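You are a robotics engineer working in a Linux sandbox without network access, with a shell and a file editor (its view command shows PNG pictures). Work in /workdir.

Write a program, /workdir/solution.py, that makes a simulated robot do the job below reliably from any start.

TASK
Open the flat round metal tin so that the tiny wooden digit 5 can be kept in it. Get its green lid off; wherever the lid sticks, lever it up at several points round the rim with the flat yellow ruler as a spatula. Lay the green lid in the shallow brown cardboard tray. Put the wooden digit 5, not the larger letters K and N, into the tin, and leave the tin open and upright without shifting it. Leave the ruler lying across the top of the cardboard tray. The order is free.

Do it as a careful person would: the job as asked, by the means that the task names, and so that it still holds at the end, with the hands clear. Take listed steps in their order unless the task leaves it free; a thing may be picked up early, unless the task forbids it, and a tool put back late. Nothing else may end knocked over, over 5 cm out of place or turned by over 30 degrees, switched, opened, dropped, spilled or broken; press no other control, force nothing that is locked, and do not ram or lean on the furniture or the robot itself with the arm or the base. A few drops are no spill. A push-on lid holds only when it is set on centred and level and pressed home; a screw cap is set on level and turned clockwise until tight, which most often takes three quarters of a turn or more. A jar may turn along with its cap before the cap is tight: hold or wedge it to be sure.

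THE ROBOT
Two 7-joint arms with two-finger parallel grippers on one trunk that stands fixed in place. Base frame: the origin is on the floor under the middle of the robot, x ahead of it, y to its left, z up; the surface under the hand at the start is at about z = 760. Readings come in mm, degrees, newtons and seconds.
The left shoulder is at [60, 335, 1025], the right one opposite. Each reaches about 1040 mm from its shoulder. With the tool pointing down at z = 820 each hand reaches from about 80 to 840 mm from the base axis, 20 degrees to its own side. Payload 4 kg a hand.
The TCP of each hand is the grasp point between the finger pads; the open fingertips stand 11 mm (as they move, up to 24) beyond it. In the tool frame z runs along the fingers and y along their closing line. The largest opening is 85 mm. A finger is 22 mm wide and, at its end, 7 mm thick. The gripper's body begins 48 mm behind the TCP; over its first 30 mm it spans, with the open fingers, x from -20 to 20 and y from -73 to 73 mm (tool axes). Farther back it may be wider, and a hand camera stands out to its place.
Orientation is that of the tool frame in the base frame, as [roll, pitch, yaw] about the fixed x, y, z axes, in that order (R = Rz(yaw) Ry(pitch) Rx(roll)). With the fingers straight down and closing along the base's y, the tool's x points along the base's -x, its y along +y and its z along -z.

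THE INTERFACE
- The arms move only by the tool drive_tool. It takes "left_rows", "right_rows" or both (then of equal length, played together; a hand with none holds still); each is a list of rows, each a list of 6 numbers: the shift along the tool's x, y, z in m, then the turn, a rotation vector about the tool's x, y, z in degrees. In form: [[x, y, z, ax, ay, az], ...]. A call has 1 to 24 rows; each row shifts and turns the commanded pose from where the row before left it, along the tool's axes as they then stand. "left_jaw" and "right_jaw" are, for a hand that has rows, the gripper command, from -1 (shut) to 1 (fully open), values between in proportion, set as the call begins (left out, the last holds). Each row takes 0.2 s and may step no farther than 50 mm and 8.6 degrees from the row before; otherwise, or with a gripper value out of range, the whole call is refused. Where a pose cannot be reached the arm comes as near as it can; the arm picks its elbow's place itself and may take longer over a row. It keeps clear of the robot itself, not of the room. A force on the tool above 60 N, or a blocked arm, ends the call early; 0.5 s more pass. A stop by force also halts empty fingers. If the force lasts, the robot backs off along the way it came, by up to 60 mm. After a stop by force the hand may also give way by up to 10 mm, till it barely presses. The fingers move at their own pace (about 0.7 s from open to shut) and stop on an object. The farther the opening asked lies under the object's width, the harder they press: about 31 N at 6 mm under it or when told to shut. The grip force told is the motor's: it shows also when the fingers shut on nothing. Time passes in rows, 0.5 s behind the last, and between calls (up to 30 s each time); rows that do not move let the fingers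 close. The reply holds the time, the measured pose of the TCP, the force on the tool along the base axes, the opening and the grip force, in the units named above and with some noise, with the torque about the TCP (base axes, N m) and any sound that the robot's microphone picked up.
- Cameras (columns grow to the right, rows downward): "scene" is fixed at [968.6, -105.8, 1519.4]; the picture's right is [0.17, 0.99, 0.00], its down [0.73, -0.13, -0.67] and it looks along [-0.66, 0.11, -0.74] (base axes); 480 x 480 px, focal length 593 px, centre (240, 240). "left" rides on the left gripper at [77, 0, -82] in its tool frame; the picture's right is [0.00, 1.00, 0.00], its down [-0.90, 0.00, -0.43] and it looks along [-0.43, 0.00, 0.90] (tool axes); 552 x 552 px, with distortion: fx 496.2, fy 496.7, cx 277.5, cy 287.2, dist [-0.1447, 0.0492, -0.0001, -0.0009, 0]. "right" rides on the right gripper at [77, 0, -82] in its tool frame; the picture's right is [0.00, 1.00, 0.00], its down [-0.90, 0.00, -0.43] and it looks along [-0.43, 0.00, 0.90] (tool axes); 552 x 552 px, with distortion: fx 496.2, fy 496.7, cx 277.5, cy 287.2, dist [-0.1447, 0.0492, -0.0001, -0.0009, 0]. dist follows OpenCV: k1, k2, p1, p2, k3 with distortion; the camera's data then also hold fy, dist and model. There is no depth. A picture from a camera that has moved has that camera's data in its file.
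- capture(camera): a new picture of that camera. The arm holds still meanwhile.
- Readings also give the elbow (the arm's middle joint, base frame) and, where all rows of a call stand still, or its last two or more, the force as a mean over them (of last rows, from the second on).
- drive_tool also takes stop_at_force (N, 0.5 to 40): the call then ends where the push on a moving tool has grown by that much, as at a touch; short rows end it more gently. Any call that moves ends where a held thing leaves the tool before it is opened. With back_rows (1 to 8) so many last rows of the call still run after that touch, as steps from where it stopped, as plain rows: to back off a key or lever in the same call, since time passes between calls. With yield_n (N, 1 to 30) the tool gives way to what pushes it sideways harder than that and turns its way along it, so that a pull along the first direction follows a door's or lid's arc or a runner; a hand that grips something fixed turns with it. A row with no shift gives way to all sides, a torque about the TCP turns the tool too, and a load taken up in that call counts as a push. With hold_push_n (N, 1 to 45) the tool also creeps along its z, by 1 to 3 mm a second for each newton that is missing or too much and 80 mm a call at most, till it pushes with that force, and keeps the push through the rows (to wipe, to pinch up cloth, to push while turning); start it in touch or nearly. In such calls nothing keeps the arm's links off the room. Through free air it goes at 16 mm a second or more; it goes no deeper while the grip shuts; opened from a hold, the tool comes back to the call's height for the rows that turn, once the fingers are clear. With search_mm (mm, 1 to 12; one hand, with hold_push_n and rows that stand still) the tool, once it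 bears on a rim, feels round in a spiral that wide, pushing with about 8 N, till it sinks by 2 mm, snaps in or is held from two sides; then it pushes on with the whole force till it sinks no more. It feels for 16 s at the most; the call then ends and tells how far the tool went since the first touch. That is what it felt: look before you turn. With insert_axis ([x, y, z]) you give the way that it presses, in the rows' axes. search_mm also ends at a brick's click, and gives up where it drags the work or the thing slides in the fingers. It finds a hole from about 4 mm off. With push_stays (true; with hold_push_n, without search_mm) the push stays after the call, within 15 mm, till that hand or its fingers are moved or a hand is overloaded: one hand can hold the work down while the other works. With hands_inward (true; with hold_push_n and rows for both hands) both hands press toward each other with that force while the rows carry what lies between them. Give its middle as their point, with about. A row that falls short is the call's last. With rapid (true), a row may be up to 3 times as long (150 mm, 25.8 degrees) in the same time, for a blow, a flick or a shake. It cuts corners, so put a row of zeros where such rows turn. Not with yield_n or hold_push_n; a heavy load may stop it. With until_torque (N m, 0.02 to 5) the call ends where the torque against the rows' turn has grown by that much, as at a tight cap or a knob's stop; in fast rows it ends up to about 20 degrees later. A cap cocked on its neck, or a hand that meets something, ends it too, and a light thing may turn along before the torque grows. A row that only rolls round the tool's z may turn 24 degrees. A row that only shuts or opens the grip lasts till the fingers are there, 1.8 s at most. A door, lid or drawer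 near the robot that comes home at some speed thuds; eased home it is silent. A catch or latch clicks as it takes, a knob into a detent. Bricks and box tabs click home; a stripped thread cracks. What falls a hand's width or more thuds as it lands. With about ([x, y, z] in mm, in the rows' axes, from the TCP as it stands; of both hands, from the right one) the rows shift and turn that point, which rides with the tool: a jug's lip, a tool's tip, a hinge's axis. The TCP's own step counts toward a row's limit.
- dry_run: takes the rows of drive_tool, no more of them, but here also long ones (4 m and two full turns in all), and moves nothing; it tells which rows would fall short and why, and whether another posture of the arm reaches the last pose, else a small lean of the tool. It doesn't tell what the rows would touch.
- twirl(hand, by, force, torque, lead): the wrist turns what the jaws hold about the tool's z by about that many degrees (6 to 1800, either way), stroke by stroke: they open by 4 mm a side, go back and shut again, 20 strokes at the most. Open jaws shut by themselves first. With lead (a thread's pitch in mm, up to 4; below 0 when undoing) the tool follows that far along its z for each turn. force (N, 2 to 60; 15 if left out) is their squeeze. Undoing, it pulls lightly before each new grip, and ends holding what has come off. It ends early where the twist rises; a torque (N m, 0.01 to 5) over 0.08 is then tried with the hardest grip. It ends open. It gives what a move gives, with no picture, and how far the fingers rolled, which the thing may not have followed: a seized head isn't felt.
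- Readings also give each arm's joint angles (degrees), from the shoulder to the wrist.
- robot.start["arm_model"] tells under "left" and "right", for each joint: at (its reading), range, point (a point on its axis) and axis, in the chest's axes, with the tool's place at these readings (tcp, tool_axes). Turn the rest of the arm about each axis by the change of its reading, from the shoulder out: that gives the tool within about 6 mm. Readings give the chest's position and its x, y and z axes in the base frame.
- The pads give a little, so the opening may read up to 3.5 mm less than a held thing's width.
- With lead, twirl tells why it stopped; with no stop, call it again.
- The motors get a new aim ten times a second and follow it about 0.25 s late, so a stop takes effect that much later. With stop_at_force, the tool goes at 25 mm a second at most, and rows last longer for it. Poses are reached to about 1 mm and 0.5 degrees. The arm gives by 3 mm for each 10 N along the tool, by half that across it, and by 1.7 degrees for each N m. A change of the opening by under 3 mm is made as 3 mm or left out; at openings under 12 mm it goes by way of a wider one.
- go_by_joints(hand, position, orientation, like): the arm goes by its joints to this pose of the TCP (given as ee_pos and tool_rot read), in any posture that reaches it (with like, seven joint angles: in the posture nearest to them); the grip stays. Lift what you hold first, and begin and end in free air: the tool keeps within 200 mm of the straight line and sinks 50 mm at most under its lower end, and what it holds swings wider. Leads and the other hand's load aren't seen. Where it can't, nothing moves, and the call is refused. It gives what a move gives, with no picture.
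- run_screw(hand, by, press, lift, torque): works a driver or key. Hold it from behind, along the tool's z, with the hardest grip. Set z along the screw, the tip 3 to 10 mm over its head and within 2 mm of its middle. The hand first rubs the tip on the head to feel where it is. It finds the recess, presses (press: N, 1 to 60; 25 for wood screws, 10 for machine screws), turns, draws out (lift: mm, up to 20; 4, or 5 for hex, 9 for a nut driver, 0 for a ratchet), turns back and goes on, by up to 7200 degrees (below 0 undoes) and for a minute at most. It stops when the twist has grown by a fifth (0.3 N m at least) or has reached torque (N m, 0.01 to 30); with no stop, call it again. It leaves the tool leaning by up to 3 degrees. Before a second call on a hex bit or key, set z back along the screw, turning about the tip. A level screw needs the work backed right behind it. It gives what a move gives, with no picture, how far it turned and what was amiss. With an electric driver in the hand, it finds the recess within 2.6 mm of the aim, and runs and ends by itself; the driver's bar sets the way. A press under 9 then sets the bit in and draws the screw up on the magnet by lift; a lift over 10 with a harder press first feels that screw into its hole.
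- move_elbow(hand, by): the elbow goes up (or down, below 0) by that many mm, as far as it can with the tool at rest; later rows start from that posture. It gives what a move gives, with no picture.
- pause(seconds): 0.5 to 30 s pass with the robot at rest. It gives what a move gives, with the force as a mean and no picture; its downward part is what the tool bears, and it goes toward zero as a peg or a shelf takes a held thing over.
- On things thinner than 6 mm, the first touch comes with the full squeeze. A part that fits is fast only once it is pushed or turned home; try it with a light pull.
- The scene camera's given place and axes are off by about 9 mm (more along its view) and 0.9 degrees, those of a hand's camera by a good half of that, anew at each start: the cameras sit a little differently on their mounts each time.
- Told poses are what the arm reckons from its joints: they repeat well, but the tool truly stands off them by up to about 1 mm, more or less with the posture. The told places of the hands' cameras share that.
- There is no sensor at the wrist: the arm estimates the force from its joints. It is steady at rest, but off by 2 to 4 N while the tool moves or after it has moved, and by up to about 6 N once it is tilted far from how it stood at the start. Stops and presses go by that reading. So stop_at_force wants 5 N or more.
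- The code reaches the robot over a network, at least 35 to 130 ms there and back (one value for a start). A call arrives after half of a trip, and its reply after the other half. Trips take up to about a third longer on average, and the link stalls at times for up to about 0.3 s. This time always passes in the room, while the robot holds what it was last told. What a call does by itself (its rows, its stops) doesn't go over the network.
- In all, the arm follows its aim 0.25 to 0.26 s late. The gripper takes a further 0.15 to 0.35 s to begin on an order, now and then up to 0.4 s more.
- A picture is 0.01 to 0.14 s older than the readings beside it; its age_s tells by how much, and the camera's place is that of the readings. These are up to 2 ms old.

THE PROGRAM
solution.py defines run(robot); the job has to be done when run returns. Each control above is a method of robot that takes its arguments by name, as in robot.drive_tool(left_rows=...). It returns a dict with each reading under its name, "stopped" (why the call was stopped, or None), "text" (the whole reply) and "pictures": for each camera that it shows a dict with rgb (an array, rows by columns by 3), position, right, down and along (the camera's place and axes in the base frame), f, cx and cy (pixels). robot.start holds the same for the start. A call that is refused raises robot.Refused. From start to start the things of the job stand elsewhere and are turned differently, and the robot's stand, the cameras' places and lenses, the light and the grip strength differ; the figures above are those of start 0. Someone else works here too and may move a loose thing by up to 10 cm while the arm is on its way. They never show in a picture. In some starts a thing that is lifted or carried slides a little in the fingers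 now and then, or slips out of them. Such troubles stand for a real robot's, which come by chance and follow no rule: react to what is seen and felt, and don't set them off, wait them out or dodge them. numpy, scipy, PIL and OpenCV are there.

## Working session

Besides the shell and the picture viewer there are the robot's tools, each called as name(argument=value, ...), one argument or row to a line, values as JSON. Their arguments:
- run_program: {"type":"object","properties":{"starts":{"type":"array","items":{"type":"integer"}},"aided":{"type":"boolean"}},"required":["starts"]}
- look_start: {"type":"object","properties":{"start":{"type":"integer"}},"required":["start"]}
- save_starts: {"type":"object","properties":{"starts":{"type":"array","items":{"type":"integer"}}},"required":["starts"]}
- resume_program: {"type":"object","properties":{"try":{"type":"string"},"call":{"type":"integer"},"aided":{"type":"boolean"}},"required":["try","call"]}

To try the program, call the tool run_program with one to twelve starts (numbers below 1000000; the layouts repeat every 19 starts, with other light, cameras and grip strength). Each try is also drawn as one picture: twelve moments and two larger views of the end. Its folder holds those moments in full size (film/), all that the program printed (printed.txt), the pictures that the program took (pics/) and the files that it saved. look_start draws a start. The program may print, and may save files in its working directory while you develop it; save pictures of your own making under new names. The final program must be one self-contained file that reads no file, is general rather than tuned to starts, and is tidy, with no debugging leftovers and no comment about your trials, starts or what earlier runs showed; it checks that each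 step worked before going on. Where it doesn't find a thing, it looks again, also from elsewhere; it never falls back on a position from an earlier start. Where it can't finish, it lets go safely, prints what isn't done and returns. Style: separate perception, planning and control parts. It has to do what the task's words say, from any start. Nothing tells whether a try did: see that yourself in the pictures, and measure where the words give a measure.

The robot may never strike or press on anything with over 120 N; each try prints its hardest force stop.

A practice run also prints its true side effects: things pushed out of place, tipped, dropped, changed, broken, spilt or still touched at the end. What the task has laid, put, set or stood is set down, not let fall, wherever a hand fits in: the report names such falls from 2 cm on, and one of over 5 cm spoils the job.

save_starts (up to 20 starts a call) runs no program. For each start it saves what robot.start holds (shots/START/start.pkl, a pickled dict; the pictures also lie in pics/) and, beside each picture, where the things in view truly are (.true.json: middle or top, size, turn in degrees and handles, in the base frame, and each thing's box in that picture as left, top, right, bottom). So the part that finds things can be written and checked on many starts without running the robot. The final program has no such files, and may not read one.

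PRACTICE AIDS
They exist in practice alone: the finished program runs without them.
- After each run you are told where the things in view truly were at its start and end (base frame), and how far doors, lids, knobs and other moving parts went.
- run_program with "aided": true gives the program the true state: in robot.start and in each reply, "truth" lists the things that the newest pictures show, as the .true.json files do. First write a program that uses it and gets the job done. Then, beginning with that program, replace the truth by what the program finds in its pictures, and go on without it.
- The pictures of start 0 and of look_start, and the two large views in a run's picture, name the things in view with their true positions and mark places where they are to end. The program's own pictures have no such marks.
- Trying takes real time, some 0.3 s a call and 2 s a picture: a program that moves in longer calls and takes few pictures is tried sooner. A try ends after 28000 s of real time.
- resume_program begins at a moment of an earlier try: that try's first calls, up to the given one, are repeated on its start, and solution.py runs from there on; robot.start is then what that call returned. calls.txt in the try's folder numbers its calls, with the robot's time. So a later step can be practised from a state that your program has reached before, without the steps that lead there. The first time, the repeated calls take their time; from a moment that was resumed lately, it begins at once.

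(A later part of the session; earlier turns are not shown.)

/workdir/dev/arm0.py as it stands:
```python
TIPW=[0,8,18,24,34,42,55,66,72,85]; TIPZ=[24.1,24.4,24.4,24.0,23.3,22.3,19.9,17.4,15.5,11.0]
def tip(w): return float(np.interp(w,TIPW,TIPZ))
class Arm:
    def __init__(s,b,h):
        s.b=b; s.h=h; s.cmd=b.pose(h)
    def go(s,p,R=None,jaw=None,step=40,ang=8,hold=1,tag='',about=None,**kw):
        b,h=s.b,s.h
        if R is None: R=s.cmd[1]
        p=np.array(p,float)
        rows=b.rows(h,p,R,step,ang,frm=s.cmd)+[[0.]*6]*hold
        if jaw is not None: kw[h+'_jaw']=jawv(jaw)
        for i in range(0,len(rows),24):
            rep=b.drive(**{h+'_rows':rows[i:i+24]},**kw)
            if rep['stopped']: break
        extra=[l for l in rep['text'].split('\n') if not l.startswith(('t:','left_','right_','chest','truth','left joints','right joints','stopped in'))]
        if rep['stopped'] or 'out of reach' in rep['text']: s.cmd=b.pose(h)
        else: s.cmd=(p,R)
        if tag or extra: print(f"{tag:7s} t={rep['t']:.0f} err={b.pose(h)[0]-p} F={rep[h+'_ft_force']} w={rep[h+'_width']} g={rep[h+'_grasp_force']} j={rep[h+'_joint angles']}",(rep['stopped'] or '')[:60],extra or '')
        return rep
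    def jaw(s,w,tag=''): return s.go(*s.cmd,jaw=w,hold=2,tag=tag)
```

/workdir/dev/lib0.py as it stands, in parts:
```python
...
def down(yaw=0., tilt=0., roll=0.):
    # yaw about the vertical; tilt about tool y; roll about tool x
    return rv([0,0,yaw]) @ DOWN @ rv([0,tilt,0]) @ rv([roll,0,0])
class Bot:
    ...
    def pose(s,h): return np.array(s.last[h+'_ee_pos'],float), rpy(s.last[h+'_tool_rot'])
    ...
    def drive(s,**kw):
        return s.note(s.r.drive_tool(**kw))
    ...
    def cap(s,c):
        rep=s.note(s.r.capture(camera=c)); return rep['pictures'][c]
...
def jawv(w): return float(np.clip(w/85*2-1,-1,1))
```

View /workdir/dev/m.png

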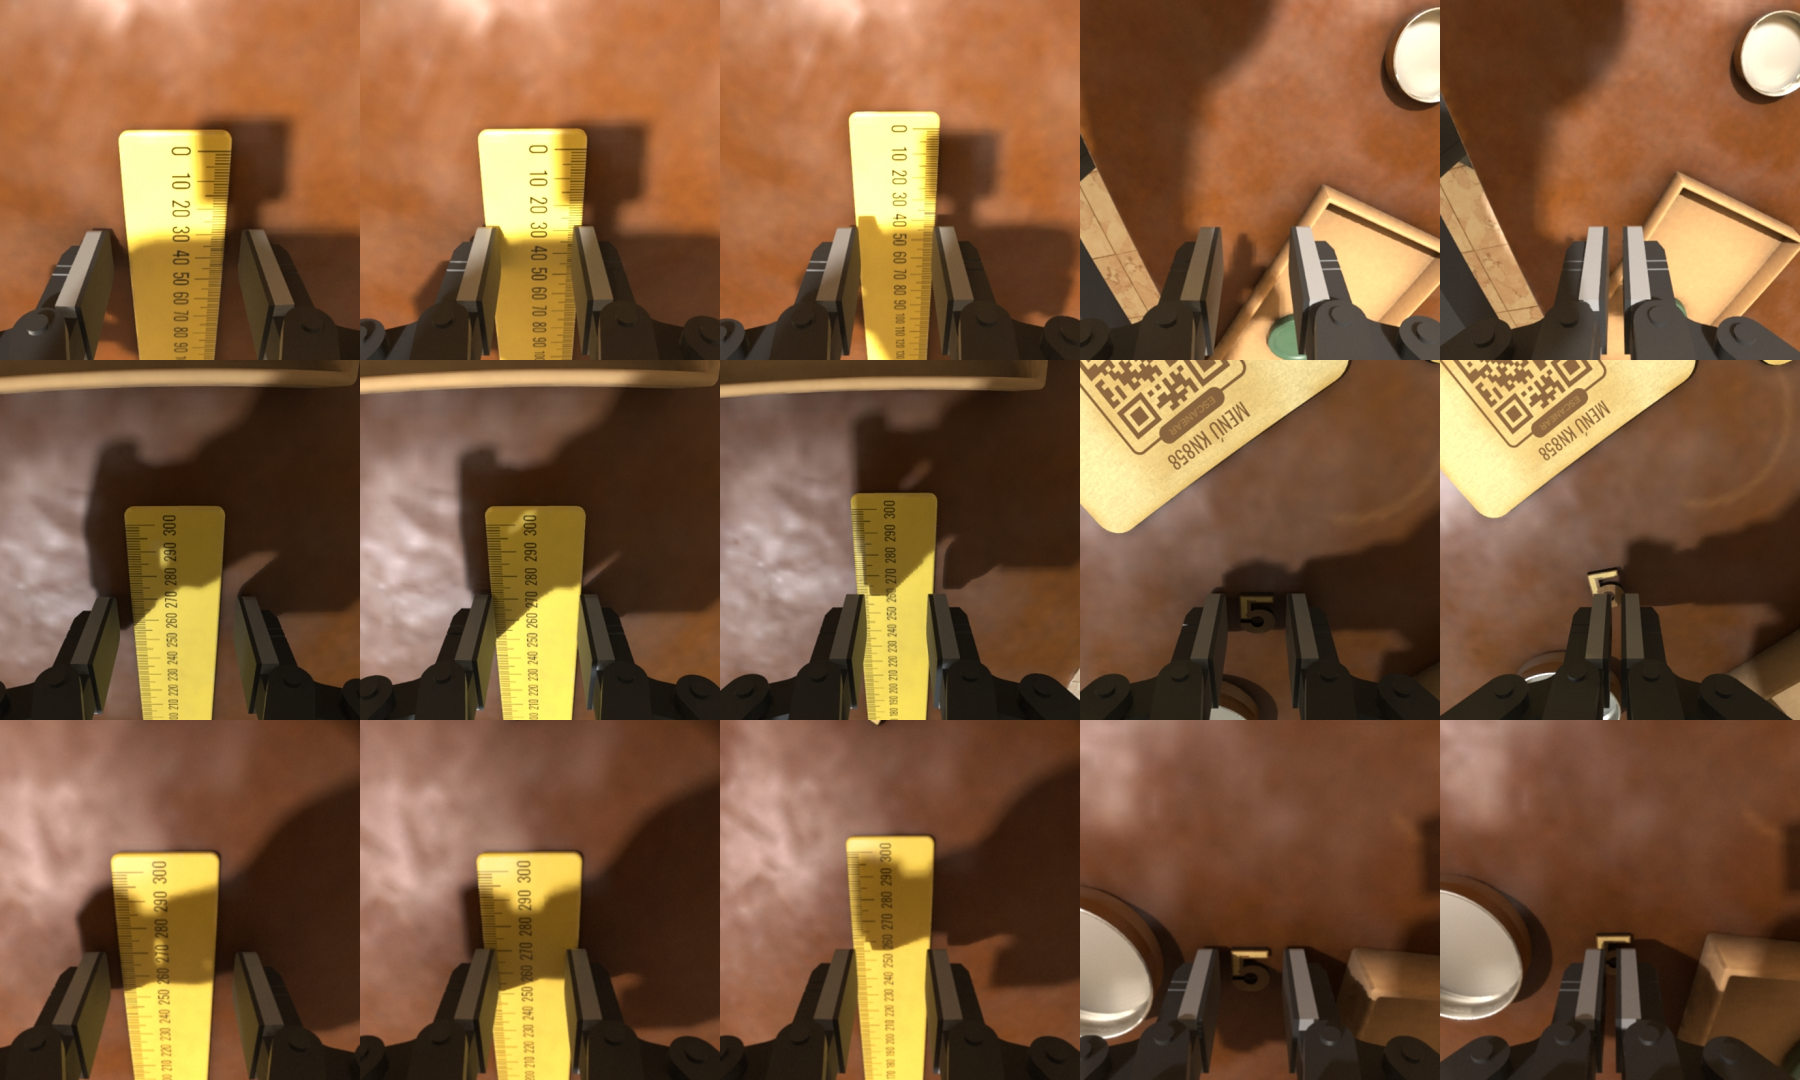

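```bash
cd /workdir; cat > dev/e6.py <<'E'
def run(robot):
    b=Bot(robot); L=Arm(b,'left'); Rr=Arm(b,'right')
    log=open('log.txt','w')
    def dirv(a): return np.array([math.cos(math.radians(a)),math.sin(math.radians(a)),0])
    def settle(A,p,R=None):
        for i in range(2):
            e=np.array(p)-b.pose(A.h)[0]
            if np.abs(e).max()<0.4: break
            A.go(A.cmd[0]+e,hold=1)
    Rr.go([470,-480,960])
    for name,W,off,add in (('ruler',34,111,0),('wooden digit five',14,0,90)):
        L.go([480,150,900],down(100)); L.go([480,150,900],down(180))
        psi0=b.truth[name]['yaw']%180+add
        psi0=min([psi0%180,psi0%180+180],key=lambda a:abs(a-170))
        for depth in (0,1,2):
            for under in (1.5,3.5,7):
                for z in (830,800):
                    r=b.truth[name]; psi=(r['yaw']+add-psi0+90)%180+psi0-90
                    g=np.array(r['centre'])-dirv(psi)*off
                    L.go([g[0],g[1],max(L.cmd[0][2],z)],down(psi),jaw=W+7); L.go([g[0],g[1],z])
                    if z==830 and (depth,under)!=(0,1.5): continue
                    if z==800: b.cap('left')
                r=b.truth[name]; g=np.array(r['centre'])-dirv(psi)*off
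                L.go([g[0],g[1],790]); settle(L,[g[0],g[1],790])
                L.go(L.cmd[0]-[0,0,12],step=1,hold=0,stop_at_force=5)
                zt=b.pose('left')[0][2]
                dz=tip(W)-tip(W+7)-depth
                rep=b.drive(left_rows=[[0,0,-dz/1000,0,0,0]]+[[0]*6]*2); f0=rep['left_ft_force'][2]
                rep=b.drive(left_rows=[[0]*6]*3,left_jaw=jawv(W-under))
                a=(rep['left_ee_pos'][2],rep['left_ft_force'][2],rep['left_width'],rep['left_grasp_force'])
                L.cmd=(b.pose('left')[0],L.cmd[1]); z0=L.cmd[0][2]
                L.go(L.cmd[0]+[0,0,15],step=4,hold=8); b.cap('left'); r=b.truth[name]
                print(name[:8],'depth',depth,'under',under,'touch',zt,'f',f0,'shut',a,'up',b.last['left_width'],b.last['left_grasp_force'],b.pose('left')[0][2],r['foot_top_z'],r['tilt'],file=log,flush=True)
                L.go([*L.cmd[0][:2],760+tip(W)+0.5],step=4); L.jaw(W+7); L.go(L.cmd[0]+[0,0,15])
E
cat dev/lib0.py dev/arm0.py dev/e6.py > solution.py
```

```text
(no output)
```

run_program(
  starts=[12,16,4],
  aided=true,
)

```text
start 12: the program ran to its end; ended at 365 s after 279 calls; force stops 0; side effects: none; picture: runs/010_start12/film.png
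truly, at the start (base frame, mm): tin lid middle [570.0, 100.0, 775.0], turned 90.0 degrees; carton lid top [496.0, -109.0, 764.0], turned 102.0 degrees; wooden digit five middle [613.0, 43.0, 761.0], turned -119.0 degrees; needle tin middle [570.0, 100.0, 768.0], turned 90.0 degrees; ruler middle [412.0, 196.0, 761.0], turned -79.0 degrees; box lid middle [496.0, -109.0, 772.0], turned 102.0 degrees; wooden letter n middle [680.0, -195.0, 761.0], turned 65.0 degrees; wooden letter k middle [700.0, -230.0, 761.0], turned 110.0 degrees; plain panel middle [698.0, -97.0, 761.0], turned 85.0 degrees; slotted base middle [670.0, 190.0, 763.0], turned 94.0 degrees; engraved panel middle [708.0, 27.0, 761.0], turned 96.0 degrees; napkin holder middle [715.0, 425.0, 797.0], turned 93.0 degrees
truly, at the end (base frame, mm): tin lid middle [570.0, 100.0, 775.0], turned 90.0 degrees; carton lid top [496.0, -109.0, 764.0], turned 102.0 degrees; wooden digit five middle [616.0, 49.0, 761.0], turned -118.0 degrees; needle tin middle [570.0, 100.0, 768.0], turned 90.0 degrees; ruler middle [423.0, 264.0, 761.0], turned -79.0 degrees; box lid middle [496.0, -109.0, 772.0], turned 102.0 degrees; engraved panel middle [708.0, 27.0, 761.0], turned 96.0 degrees; slotted base middle [670.0, 190.0, 763.0], turned 94.0 degrees; plain panel middle [698.0, -97.0, 761.0], turned 85.0 degrees; wooden letter n middle [680.0, -195.0, 761.0], turned 65.0 degrees; wooden letter k middle [700.0, -230.0, 761.0], turned 110.0 degrees; napkin holder middle [715.0, 425.0, 797.0], turned 93.0 degrees; sanding block middle [900.0, -220.0, 775.0], turned 170.0 degrees; napkin holder middle [792.0, 423.0, 797.0], turned 89.0 degrees

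start 16: the program ran to its end; ended at 371 s after 286 calls; force stops 0; side effects: none; picture: runs/010_start16/film.png
truly, at the start (base frame, mm): tin lid middle [470.0, 50.0, 775.0], turned 90.0 degrees; carton lid top [420.0, -170.0, 764.0], turned 90.0 degrees; wooden digit five middle [473.0, -12.0, 761.0], turned -83.0 degrees; needle tin middle [470.0, 50.0, 768.0], turned 90.0 degrees; ruler middle [386.0, 293.0, 761.0], turned -54.0 degrees; box lid middle [420.0, -170.0, 772.0], turned 90.0 degrees; wooden letter n middle [580.0, -245.0, 761.0], turned 65.0 degrees; wooden letter k middle [600.0, -280.0, 761.0], turned 110.0 degrees; plain panel middle [598.0, -147.0, 761.0], turned 85.0 degrees; napkin holder middle [615.0, 375.0, 797.0], turned 93.0 degrees; slotted base middle [570.0, 140.0, 763.0], turned 94.0 degrees; napkin holder middle [692.0, 373.0, 797.0], turned 89.0 degrees; engraved panel middle [608.0, -23.0, 761.0], turned 96.0 degrees; napkin holder middle [628.0, 500.0, 797.0], turned 86.0 degrees; sanding block middle [800.0, -270.0, 775.0], turned 170.0 degrees; varnish bottle middle [807.0, 270.0, 820.0], turned 152.0 degrees
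truly, at the end (base frame, mm): tin lid middle [470.0, 50.0, 775.0], turned 90.0 degrees; carton lid top [420.0, -170.0, 764.0], turned 90.0 degrees; wooden digit five middle [471.0, -12.0, 761.0], turned -83.0 degrees; needle tin middle [470.0, 50.0, 768.0], turned 90.0 degrees; ruler middle [386.0, 293.0, 761.0], turned -54.0 degrees; box lid middle [420.0, -170.0, 772.0], turned 90.0 degrees; engraved panel middle [608.0, -23.0, 761.0], turned 96.0 degrees; slotted base middle [570.0, 140.0, 763.0], turned 94.0 degrees; plain panel middle [598.0, -147.0, 761.0], turned 85.0 degrees; wooden letter n middle [580.0, -245.0, 761.0], turned 65.0 degrees; wooden letter k middle [600.0, -280.0, 761.0], turned 110.0 degrees; napkin holder middle [615.0, 375.0, 797.0], turned 93.0 degrees; sanding block middle [800.0, -270.0, 775.0], turned 170.0 degrees; napkin holder middle [692.0, 373.0, 797.0], turned 89.0 degrees

start 4: the program ran to its end; ended at 362 s after 284 calls; force stops 0; side effects: none; picture: runs/010_start4/film.png
truly, at the start (base frame, mm): tin lid middle [520.0, 0.0, 775.0], turned 90.0 degrees; carton lid top [454.0, -265.0, 764.0], turned 90.0 degrees; wooden digit five middle [506.0, 211.0, 761.0], turned 12.0 degrees; needle tin middle [520.0, 0.0, 768.0], turned 90.0 degrees; ruler middle [338.0, 62.0, 761.0], turned -84.0 degrees; box lid middle [454.0, -265.0, 772.0], turned 90.0 degrees; slotted base middle [620.0, 90.0, 763.0], turned 94.0 degrees; napkin holder middle [665.0, 325.0, 797.0], turned 93.0 degrees; wooden letter n middle [630.0, -295.0, 761.0], turned 65.0 degrees; plain panel middle [648.0, -197.0, 761.0], turned 85.0 degrees; wooden letter k middle [650.0, -330.0, 761.0], turned 110.0 degrees; napkin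 holder middle [742.0, 323.0, 797.0], turned 89.0 degrees; engraved panel middle [658.0, -73.0, 761.0], turned 96.0 degrees; napkin holder middle [678.0, 450.0, 797.0], turned 86.0 degrees; varnish bottle middle [857.0, 220.0, 820.0], turned 152.0 degrees; napkin holder middle [785.0, 430.0, 798.0], turned 84.0 degrees
truly, at the end (base frame, mm): tin lid middle [520.0, 0.0, 775.0], turned 90.0 degrees; carton lid top [454.0, -265.0, 764.0], turned 90.0 degrees; wooden digit five middle [507.0, 212.0, 761.0], turned 12.0 degrees; needle tin middle [520.0, 0.0, 768.0], turned 90.0 degrees; ruler middle [338.0, 64.0, 761.0], turned -84.0 degrees; box lid middle [454.0, -265.0, 772.0], turned 90.0 degrees; slotted base middle [620.0, 90.0, 763.0], turned 94.0 degrees; napkin holder middle [665.0, 325.0, 797.0], turned 93.0 degrees; wooden letter k middle [650.0, -330.0, 761.0], turned 110.0 degrees; wooden letter n middle [630.0, -295.0, 761.0], turned 65.0 degrees; engraved panel middle [658.0, -73.0, 761.0], turned 96.0 degrees; plain panel middle [648.0, -197.0, 761.0], turned 85.0 degrees
```

```bash
cd /workdir; for s in 12 16 4; do echo == $s; cat runs/010_start$s/log.txt; done
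```

```text
== 12
ruler depth 0 under 1.5 touch 782.4 f 1.8 shut (783.5, 2.0, 34.0, 17.6) up 34.0 17.9 797.5 [774.0, 777.0] 0
ruler depth 0 under 3.5 touch 782.5 f 1.0 shut (783.6, 0.3, 34.0, 17.9) up 34.0 17.6 797.7 [774.0, 777.0] 0
ruler depth 0 under 7 touch 782.7 f 0.3 shut (783.5, 0.3, 34.0, 31.1) up 34.0 31.6 798.5 [775.0, 778.0] 0
ruler depth 1 under 1.5 touch 782.6 f 0.9 shut (783.4, 4.0, 34.0, 17.3) up 34.0 17.6 797.1 [774.0, 777.0] 0
ruler depth 1 under 3.5 touch 782.4 f 1.6 shut (783.3, 3.3, 34.0, 17.8) up 34.0 18.0 797.1 [774.0, 777.0] 0
ruler depth 1 under 7 touch 782.4 f 2.0 shut (783.5, 4.2, 34.0, 31.7) up 34.0 31.0 796.6 [773.0, 776.0] 0
ruler depth 2 under 1.5 touch 782.6 f 4.3 shut (783.3, 7.1, 34.0, 17.5) up 34.0 17.7 796.7 [773.0, 776.0] 0
ruler depth 2 under 3.5 touch 782.4 f 4.3 shut (783.4, 6.4, 34.0, 18.4) up 34.0 17.1 795.5 [772.0, 775.0] 0
ruler depth 2 under 7 touch 782.4 f 2.9 shut (783.4, 6.9, 34.0, 30.2) up 34.0 30.3 795.7 [772.0, 777.0] 0
wooden d depth 0 under 1.5 touch 784.4 f 2.2 shut (784.6, 1.4, 14.0, 18.0) up 14.0 17.6 798.9 [775.0, 777.0] 0
wooden d depth 0 under 3.5 touch 784.3 f 1.0 shut (784.5, 1.0, 14.0, 19.1) up 14.0 19.0 798.6 [774.0, 777.0] 0
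wooden d depth 0 under 7 touch 784.4 f 1.1 shut (784.6, 1.9, 14.0, 20.5) up 14.0 21.3 798.9 [775.0, 777.0] 0
wooden d depth 1 under 1.5 touch 784.3 f 4.7 shut (784.5, 4.8, 14.0, 18.5) up 14.0 17.6 798.2 [774.0, 777.0] 0
wooden d depth 1 under 3.5 touch 784.4 f 2.4 shut (784.5, 2.6, 14.0, 18.8) up 14.0 19.0 797.8 [774.0, 776.0] 0
wooden d depth 1 under 7 touch 784.2 f 3.3 shut (784.3, 3.5, 14.0, 31.8) up 14.0 32.2 798.5 [774.0, 777.0] 0
wooden d depth 2 under 1.5 touch 784.1 f 3.7 shut (784.3, 4.1, 14.0, 18.9) up 14.0 18.9 797.2 [773.0, 776.0] 0
wooden d depth 2 under 3.5 touch 784.1 f 4.6 shut (784.3, 3.5, 14.0, 19.3) up 14.0 19.3 796.9 [773.0, 775.0] 0
wooden d depth 2 under 7 touch 784.1 f 4.9 shut (784.4, 4.7, 14.0, 19.6) up 14.0 19.3 797.3 [773.0, 775.0] 0
== 16
ruler depth 0 under 1.5 touch 782.2 f 0.4 shut (783.4, 0.4, 33.9, 17.1) up 33.9 17.4 798.0 [775.0, 778.0] 0
ruler depth 0 under 3.5 touch 782.3 f -0.4 shut (783.5, -0.8, 33.9, 17.9) up 33.9 17.9 797.4 [774.0, 777.0] 0
ruler depth 0 under 7 touch 782.4 f 0.3 shut (783.3, 0.4, 33.9, 17.9) up 33.9 17.9 797.9 [775.0, 778.0] 0
ruler depth 1 under 1.5 touch 782.1 f 0.1 shut (783.2, 2.3, 33.9, 17.6) up 33.9 17.8 797.1 [773.0, 777.0] 0
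ruler depth 1 under 3.5 touch 782.3 f 0.6 shut (783.1, 2.2, 33.9, 18.1) up 33.9 17.3 796.5 [773.0, 777.0] 0
ruler depth 1 under 7 touch 782.2 f 1.5 shut (783.1, 2.1, 33.9, 17.9) up 33.9 17.1 796.8 [774.0, 777.0] 0
ruler depth 2 under 1.5 touch 782.2 f 4.2 shut (783.2, 6.8, 33.9, 17.1) up 33.9 17.2 795.9 [773.0, 776.0] 0
ruler depth 2 under 3.5 touch 782.2 f 3.8 shut (783.1, 4.9, 33.9, 17.3) up 33.9 17.1 796.3 [773.0, 776.0] 0
ruler depth 2 under 7 touch 782.1 f 3.0 shut (783.2, 3.4, 33.9, 16.7) up 33.9 16.9 796.6 [773.0, 776.0] 0
wooden d depth 0 under 1.5 touch 783.9 f 1.2 shut (784.2, 0.5, 13.9, 18.2) up 13.9 18.4 798.8 [775.0, 777.0] 0
wooden d depth 0 under 3.5 touch 783.9 f 0.9 shut (784.1, 0.4, 13.9, 17.7) up 13.9 18.0 798.8 [775.0, 777.0] 0
wooden d depth 0 under 7 touch 784.0 f 0.9 shut (784.2, 0.3, 13.9, 19.6) up 13.9 19.3 798.5 [774.0, 777.0] 0
wooden d depth 1 under 1.5 touch 783.9 f 1.9 shut (784.0, 2.7, 13.9, 18.3) up 13.9 18.6 798.1 [774.0, 777.0] 0
wooden d depth 1 under 3.5 touch 783.7 f 3.8 shut (783.9, 4.0, 13.9, 17.5) up 13.9 17.9 798.4 [774.0, 777.0] 0
wooden d depth 1 under 7 touch 784.0 f 3.0 shut (784.2, 2.7, 13.9, 17.9) up 13.9 17.7 798.1 [774.0, 777.0] 0
wooden d depth 2 under 1.5 touch 783.9 f 4.1 shut (784.1, 5.0, 13.9, 17.6) up 13.9 17.7 797.2 [773.0, 776.0] 0
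wooden d depth 2 under 3.5 touch 784.1 f 3.7 shut (784.2, 3.8, 13.9, 18.7) up 13.9 19.0 796.8 [773.0, 775.0] 0
wooden d depth 2 under 7 touch 783.8 f 5.8 shut (784.0, 6.2, 13.9, 18.2) up 13.9 17.3 796.8 [773.0, 776.0] 0
== 4
ruler depth 0 under 1.5 touch 781.8 f 0.2 shut (782.9, 0.5, 34.0, 18.3) up 34.0 18.3 797.8 [775.0, 778.0] 0
ruler depth 0 under 3.5 touch 781.8 f -0.1 shut (782.8, -0.9, 34.0, 19.5) up 34.0 19.1 797.3 [775.0, 778.0] 0
ruler depth 0 under 7 touch 781.6 f -1.0 shut (782.7, -0.5, 34.0, 31.4) up 34.0 31.3 797.2 [774.0, 777.0] 0
ruler depth 1 under 1.5 touch 781.8 f 0.3 shut (782.7, 2.2, 34.0, 19.2) up 34.0 17.8 796.6 [773.0, 777.0] 0
ruler depth 1 under 3.5 touch 781.7 f 0.5 shut (782.7, 2.1, 34.0, 18.6) up 34.0 19.1 796.4 [774.0, 777.0] 0
ruler depth 1 under 7 touch 781.9 f -0.2 shut (782.9, 4.2, 34.0, 32.0) up 34.0 32.1 796.5 [774.0, 777.0] 0
ruler depth 2 under 1.5 touch 781.9 f 3.4 shut (782.5, 4.9, 34.0, 18.8) up 34.0 18.5 795.3 [773.0, 776.0] 0
ruler depth 2 under 3.5 touch 781.7 f 2.9 shut (782.6, 4.9, 34.0, 18.5) up 34.0 19.0 795.9 [773.0, 776.0] 0
ruler depth 2 under 7 touch 781.7 f 3.0 shut (782.6, 4.0, 34.0, 32.0) up 34.0 32.0 795.3 [772.0, 776.0] 0
wooden d depth 0 under 1.5 touch 783.6 f 0.8 shut (783.9, 0.7, 14.0, 17.0) up 14.0 16.4 798.6 [775.0, 778.0] 0
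wooden d depth 0 under 3.5 touch 783.4 f 1.1 shut (783.6, 1.1, 14.0, 17.4) up 14.0 17.5 798.6 [775.0, 777.0] 0
wooden d depth 0 under 7 touch 783.6 f 1.0 shut (783.9, 1.0, 14.0, 27.9) up 14.0 27.5 799.3 [775.0, 778.0] 0
wooden d depth 1 under 1.5 touch 783.3 f 2.8 shut (783.5, 3.8, 14.0, 16.8) up 14.0 17.5 797.6 [774.0, 777.0] 0
wooden d depth 1 under 3.5 touch 783.4 f 2.8 shut (783.6, 2.2, 14.0, 17.6) up 14.0 18.2 797.6 [774.0, 777.0] 0
wooden d depth 1 under 7 touch 783.5 f 4.1 shut (783.7, 3.1, 14.0, 31.7) up 14.0 31.4 797.7 [774.0, 777.0] 0
wooden d depth 2 under 1.5 touch 783.6 f 5.0 shut (783.8, 4.6, 14.0, 16.3) up 14.0 16.8 796.7 [773.0, 776.0] 0
wooden d depth 2 under 3.5 touch 783.6 f 4.8 shut (783.8, 4.2, 14.0, 17.3) up 14.0 18.0 797.2 [773.0, 776.0] 0
wooden d depth 2 under 7 touch 783.4 f 4.8 shut (783.6, 4.6, 14.0, 33.6) up 14.0 33.8 797.1 [773.0, 776.0] 0
```

```bash
cd /workdir; cat > dev/feat.py <<'E'
import pickle,cv2,numpy as np
rows=[]
pick={0:[2,'calib7','ruler1','digit1'],6:[3,'calib8','ruler1','digit0'],12:[3,'calib9','rulerdown0','digit3'],16:[2,'tray0','low2','digit2']}
for s,sel in pick.items():
    D=pickle.load(open(f'/workdir/runs/009_start{s}/data.pkl','rb'))
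    cnt={}; idx={}
    for i,d in enumerate(D):
        k=cnt.get(d['tag'],0); cnt[d['tag']]=k+1; idx[d['tag']+str(k)]=i
    a=[];b=[]
    for k in sel:
        im=D[k if isinstance(k,int) else idx[k]]['pic']['rgb']
        f=cv2.GaussianBlur(im.astype(np.float32),(0,0),0.8); R,G,B=f[...,0],f[...,1],f[...,2]
        hue=(G-B+0.3*8)/(np.maximum(R-B,0)+8)
        h=cv2.applyColorMap(np.clip(hue*220,0,255).astype(np.uint8),cv2.COLORMAP_TURBO)
        a.append(cv2.resize(im[:,:,::-1],(230,230),interpolation=cv2.INTER_AREA)); a.append(cv2.resize(h,(230,230),interpolation=cv2.INTER_AREA))
    rows.append(np.hstack(a))
cv2.imwrite('/workdir/dev/m.png',np.vstack(rows))
E
python3 dev/feat.py
```

```text
(no output)
```

View /workdir/dev/m.png

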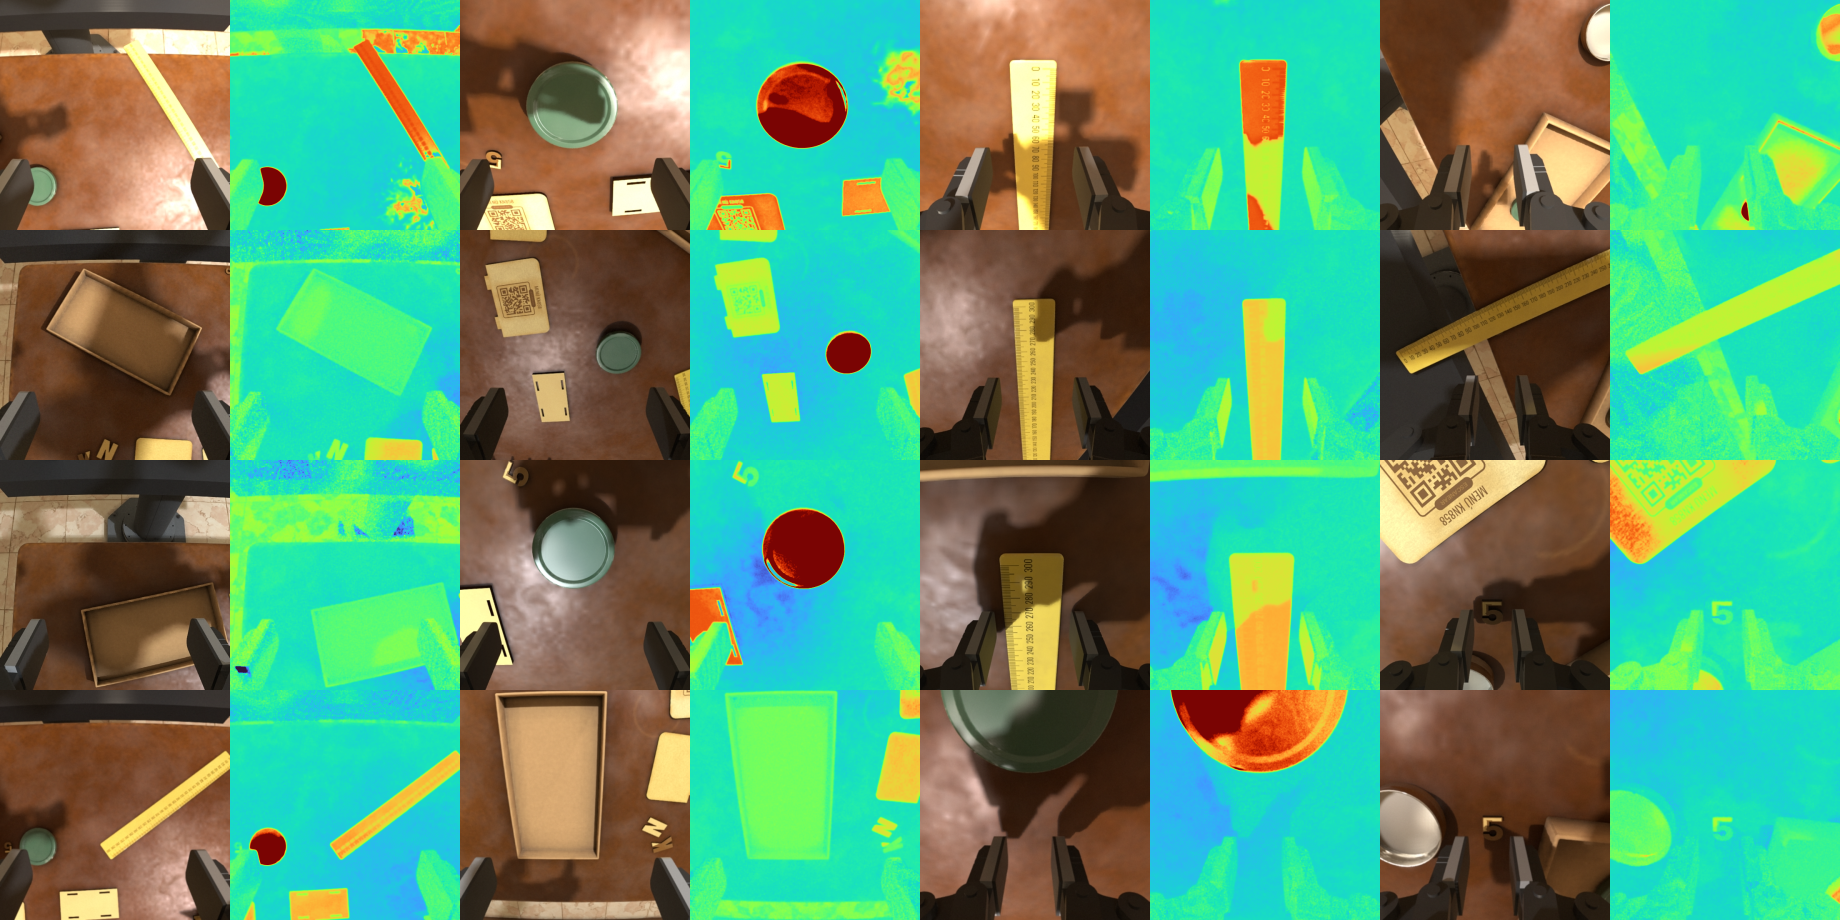

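```bash
cd /workdir; ls; ls dev runs; cat dev/lib0.py dev/arm0.py
```

```text
dev
pics
runs
shots
solution.py
start0
dev:
arm0.py
e1.py
e2.py
e3.py
e4.py
e5.py
e6.py
feat.py
lib0.py
m.png
m0.png
m1.png
m2.png
m3.png
m4.png
mont.py
tab.py

runs:
002_start0
003_start1
003_start2
003_start3
003_start4
003_start5
003_start6
004_start10
004_start11
004_start12
004_start13
004_start14
004_start15
004_start16
004_start17
004_start18
004_start7
004_start8
004_start9
005_start0
006_start0
007_start0
008_start0
009_start0
009_start12
009_start16
009_start6
010_start12
010_start16
010_start4
import numpy as np, cv2, math
from scipy.spatial.transform import Rotation as Rot
np.set_printoptions(precision=2, suppress=True, linewidth=160)
def rpy(a): return Rot.from_euler('xyz', a, degrees=True).as_matrix()
def rv(v): return Rot.from_rotvec(np.array(v,float), degrees=True).as_matrix()
DOWN = np.diag([-1.,1.,-1.])
def down(yaw=0., tilt=0., roll=0.):
    # yaw about the vertical; tilt about tool y; roll about tool x
    return rv([0,0,yaw]) @ DOWN @ rv([0,tilt,0]) @ rv([roll,0,0])
class Bot:
    def __init__(s, robot):
        s.r=robot; s.last=robot.start; s.truth={}; s.note(robot.start)
    def note(s, rep):
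        if 'left_ee_pos' in rep: s.last=rep
        for t in (rep.get('truth') or []): s.truth[t['name']]=t
        return rep
    def pose(s,h): return np.array(s.last[h+'_ee_pos'],float), rpy(s.last[h+'_tool_rot'])
    def rows(s,h,p,R,step=40,ang=8,nmin=1,frm=None):
        p0,R0=frm or s.pose(h)
        p=np.array(p,float)
        w=Rot.from_matrix(R0.T@R).as_rotvec(degrees=True)
        n=max(nmin,int(math.ceil(np.linalg.norm(p-p0)/step)),int(math.ceil(np.linalg.norm(w)/ang)))
        out=[]
        for i in range(n):
            Ri=R0@rv(w*i/n)
            out.append([*(Ri.T@(p-p0)/n/1000),*(w/n)])
        return [[float(x) for x in r] for r in out]
    def drive(s,**kw):
        return s.note(s.r.drive_tool(**kw))
    def go(s,h,p,R=None,jaw=None,step=40,ang=8,hold=0,tag='',**kw):
        if R is None: R=s.pose(h)[1]
        rows=s.rows(h,p,R,step,ang)+[[0.]*6]*hold
        if jaw is not None: kw[h+'_jaw']=jaw
        for i in range(0,len(rows),24):
            rep=s.drive(**{h+'_rows':rows[i:i+24]},**kw)
            if rep['stopped']: break
        s.show(h,tag or 'go',rep)
        return rep
    def jaw(s,h,v,n=1):
        rep=s.drive(**{h+'_rows':[[0.]*6]*n,h+'_jaw':v}); s.show(h,'jaw',rep); return rep
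    def show(s,h,tag,rep):
        extra=[l for l in rep['text'].split('\n') if not l.startswith(('t:','left_','right_','chest','truth'))]
        print(f"{tag:8s} t={rep['t']:.1f} {h} p={rep[h+'_ee_pos']} r={rep[h+'_tool_rot']} F={rep[h+'_ft_force']} T={rep[h+'_ft_torque']} w={rep[h+'_width']} g={rep[h+'_grasp_force']} stop={rep['stopped']}", extra if extra else '')
    def cap(s,c):
        rep=s.note(s.r.capture(camera=c)); return rep['pictures'][c]
    def tell(s,*names):
        for n in names:
            t=s.truth.get(n); print('     truth',n,t and {k:t[k] for k in t if k not in('name','box')})
def jawv(w): return float(np.clip(w/85*2-1,-1,1))
TIPW=[0,8,18,24,34,42,55,66,72,85]; TIPZ=[24.1,24.4,24.4,24.0,23.3,22.3,19.9,17.4,15.5,11.0]
def tip(w): return float(np.interp(w,TIPW,TIPZ))
class Arm:
    def __init__(s,b,h):
        s.b=b; s.h=h; s.cmd=b.pose(h)
    def go(s,p,R=None,jaw=None,step=40,ang=8,hold=1,tag='',about=None,**kw):
        b,h=s.b,s.h
        if R is None: R=s.cmd[1]
        p=np.array(p,float)
        rows=b.rows(h,p,R,step,ang,frm=s.cmd)+[[0.]*6]*hold
        if jaw is not None: kw[h+'_jaw']=jawv(jaw)
        for i in range(0,len(rows),24):
            rep=b.drive(**{h+'_rows':rows[i:i+24]},**kw)
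            if rep['stopped']: break
        extra=[l for l in rep['text'].split('\n') if not l.startswith(('t:','left_','right_','chest','truth','left joints','right joints','stopped in'))]
        if rep['stopped'] or 'out of reach' in rep['text']: s.cmd=b.pose(h)
        else: s.cmd=(p,R)
        if tag or extra: print(f"{tag:7s} t={rep['t']:.0f} err={b.pose(h)[0]-p} F={rep[h+'_ft_force']} w={rep[h+'_width']} g={rep[h+'_grasp_force']} j={rep[h+'_joint angles']}",(rep['stopped'] or '')[:60],extra or '')
        return rep
    def jaw(s,w,tag=''): return s.go(*s.cmd,jaw=w,hold=2,tag=tag)
```

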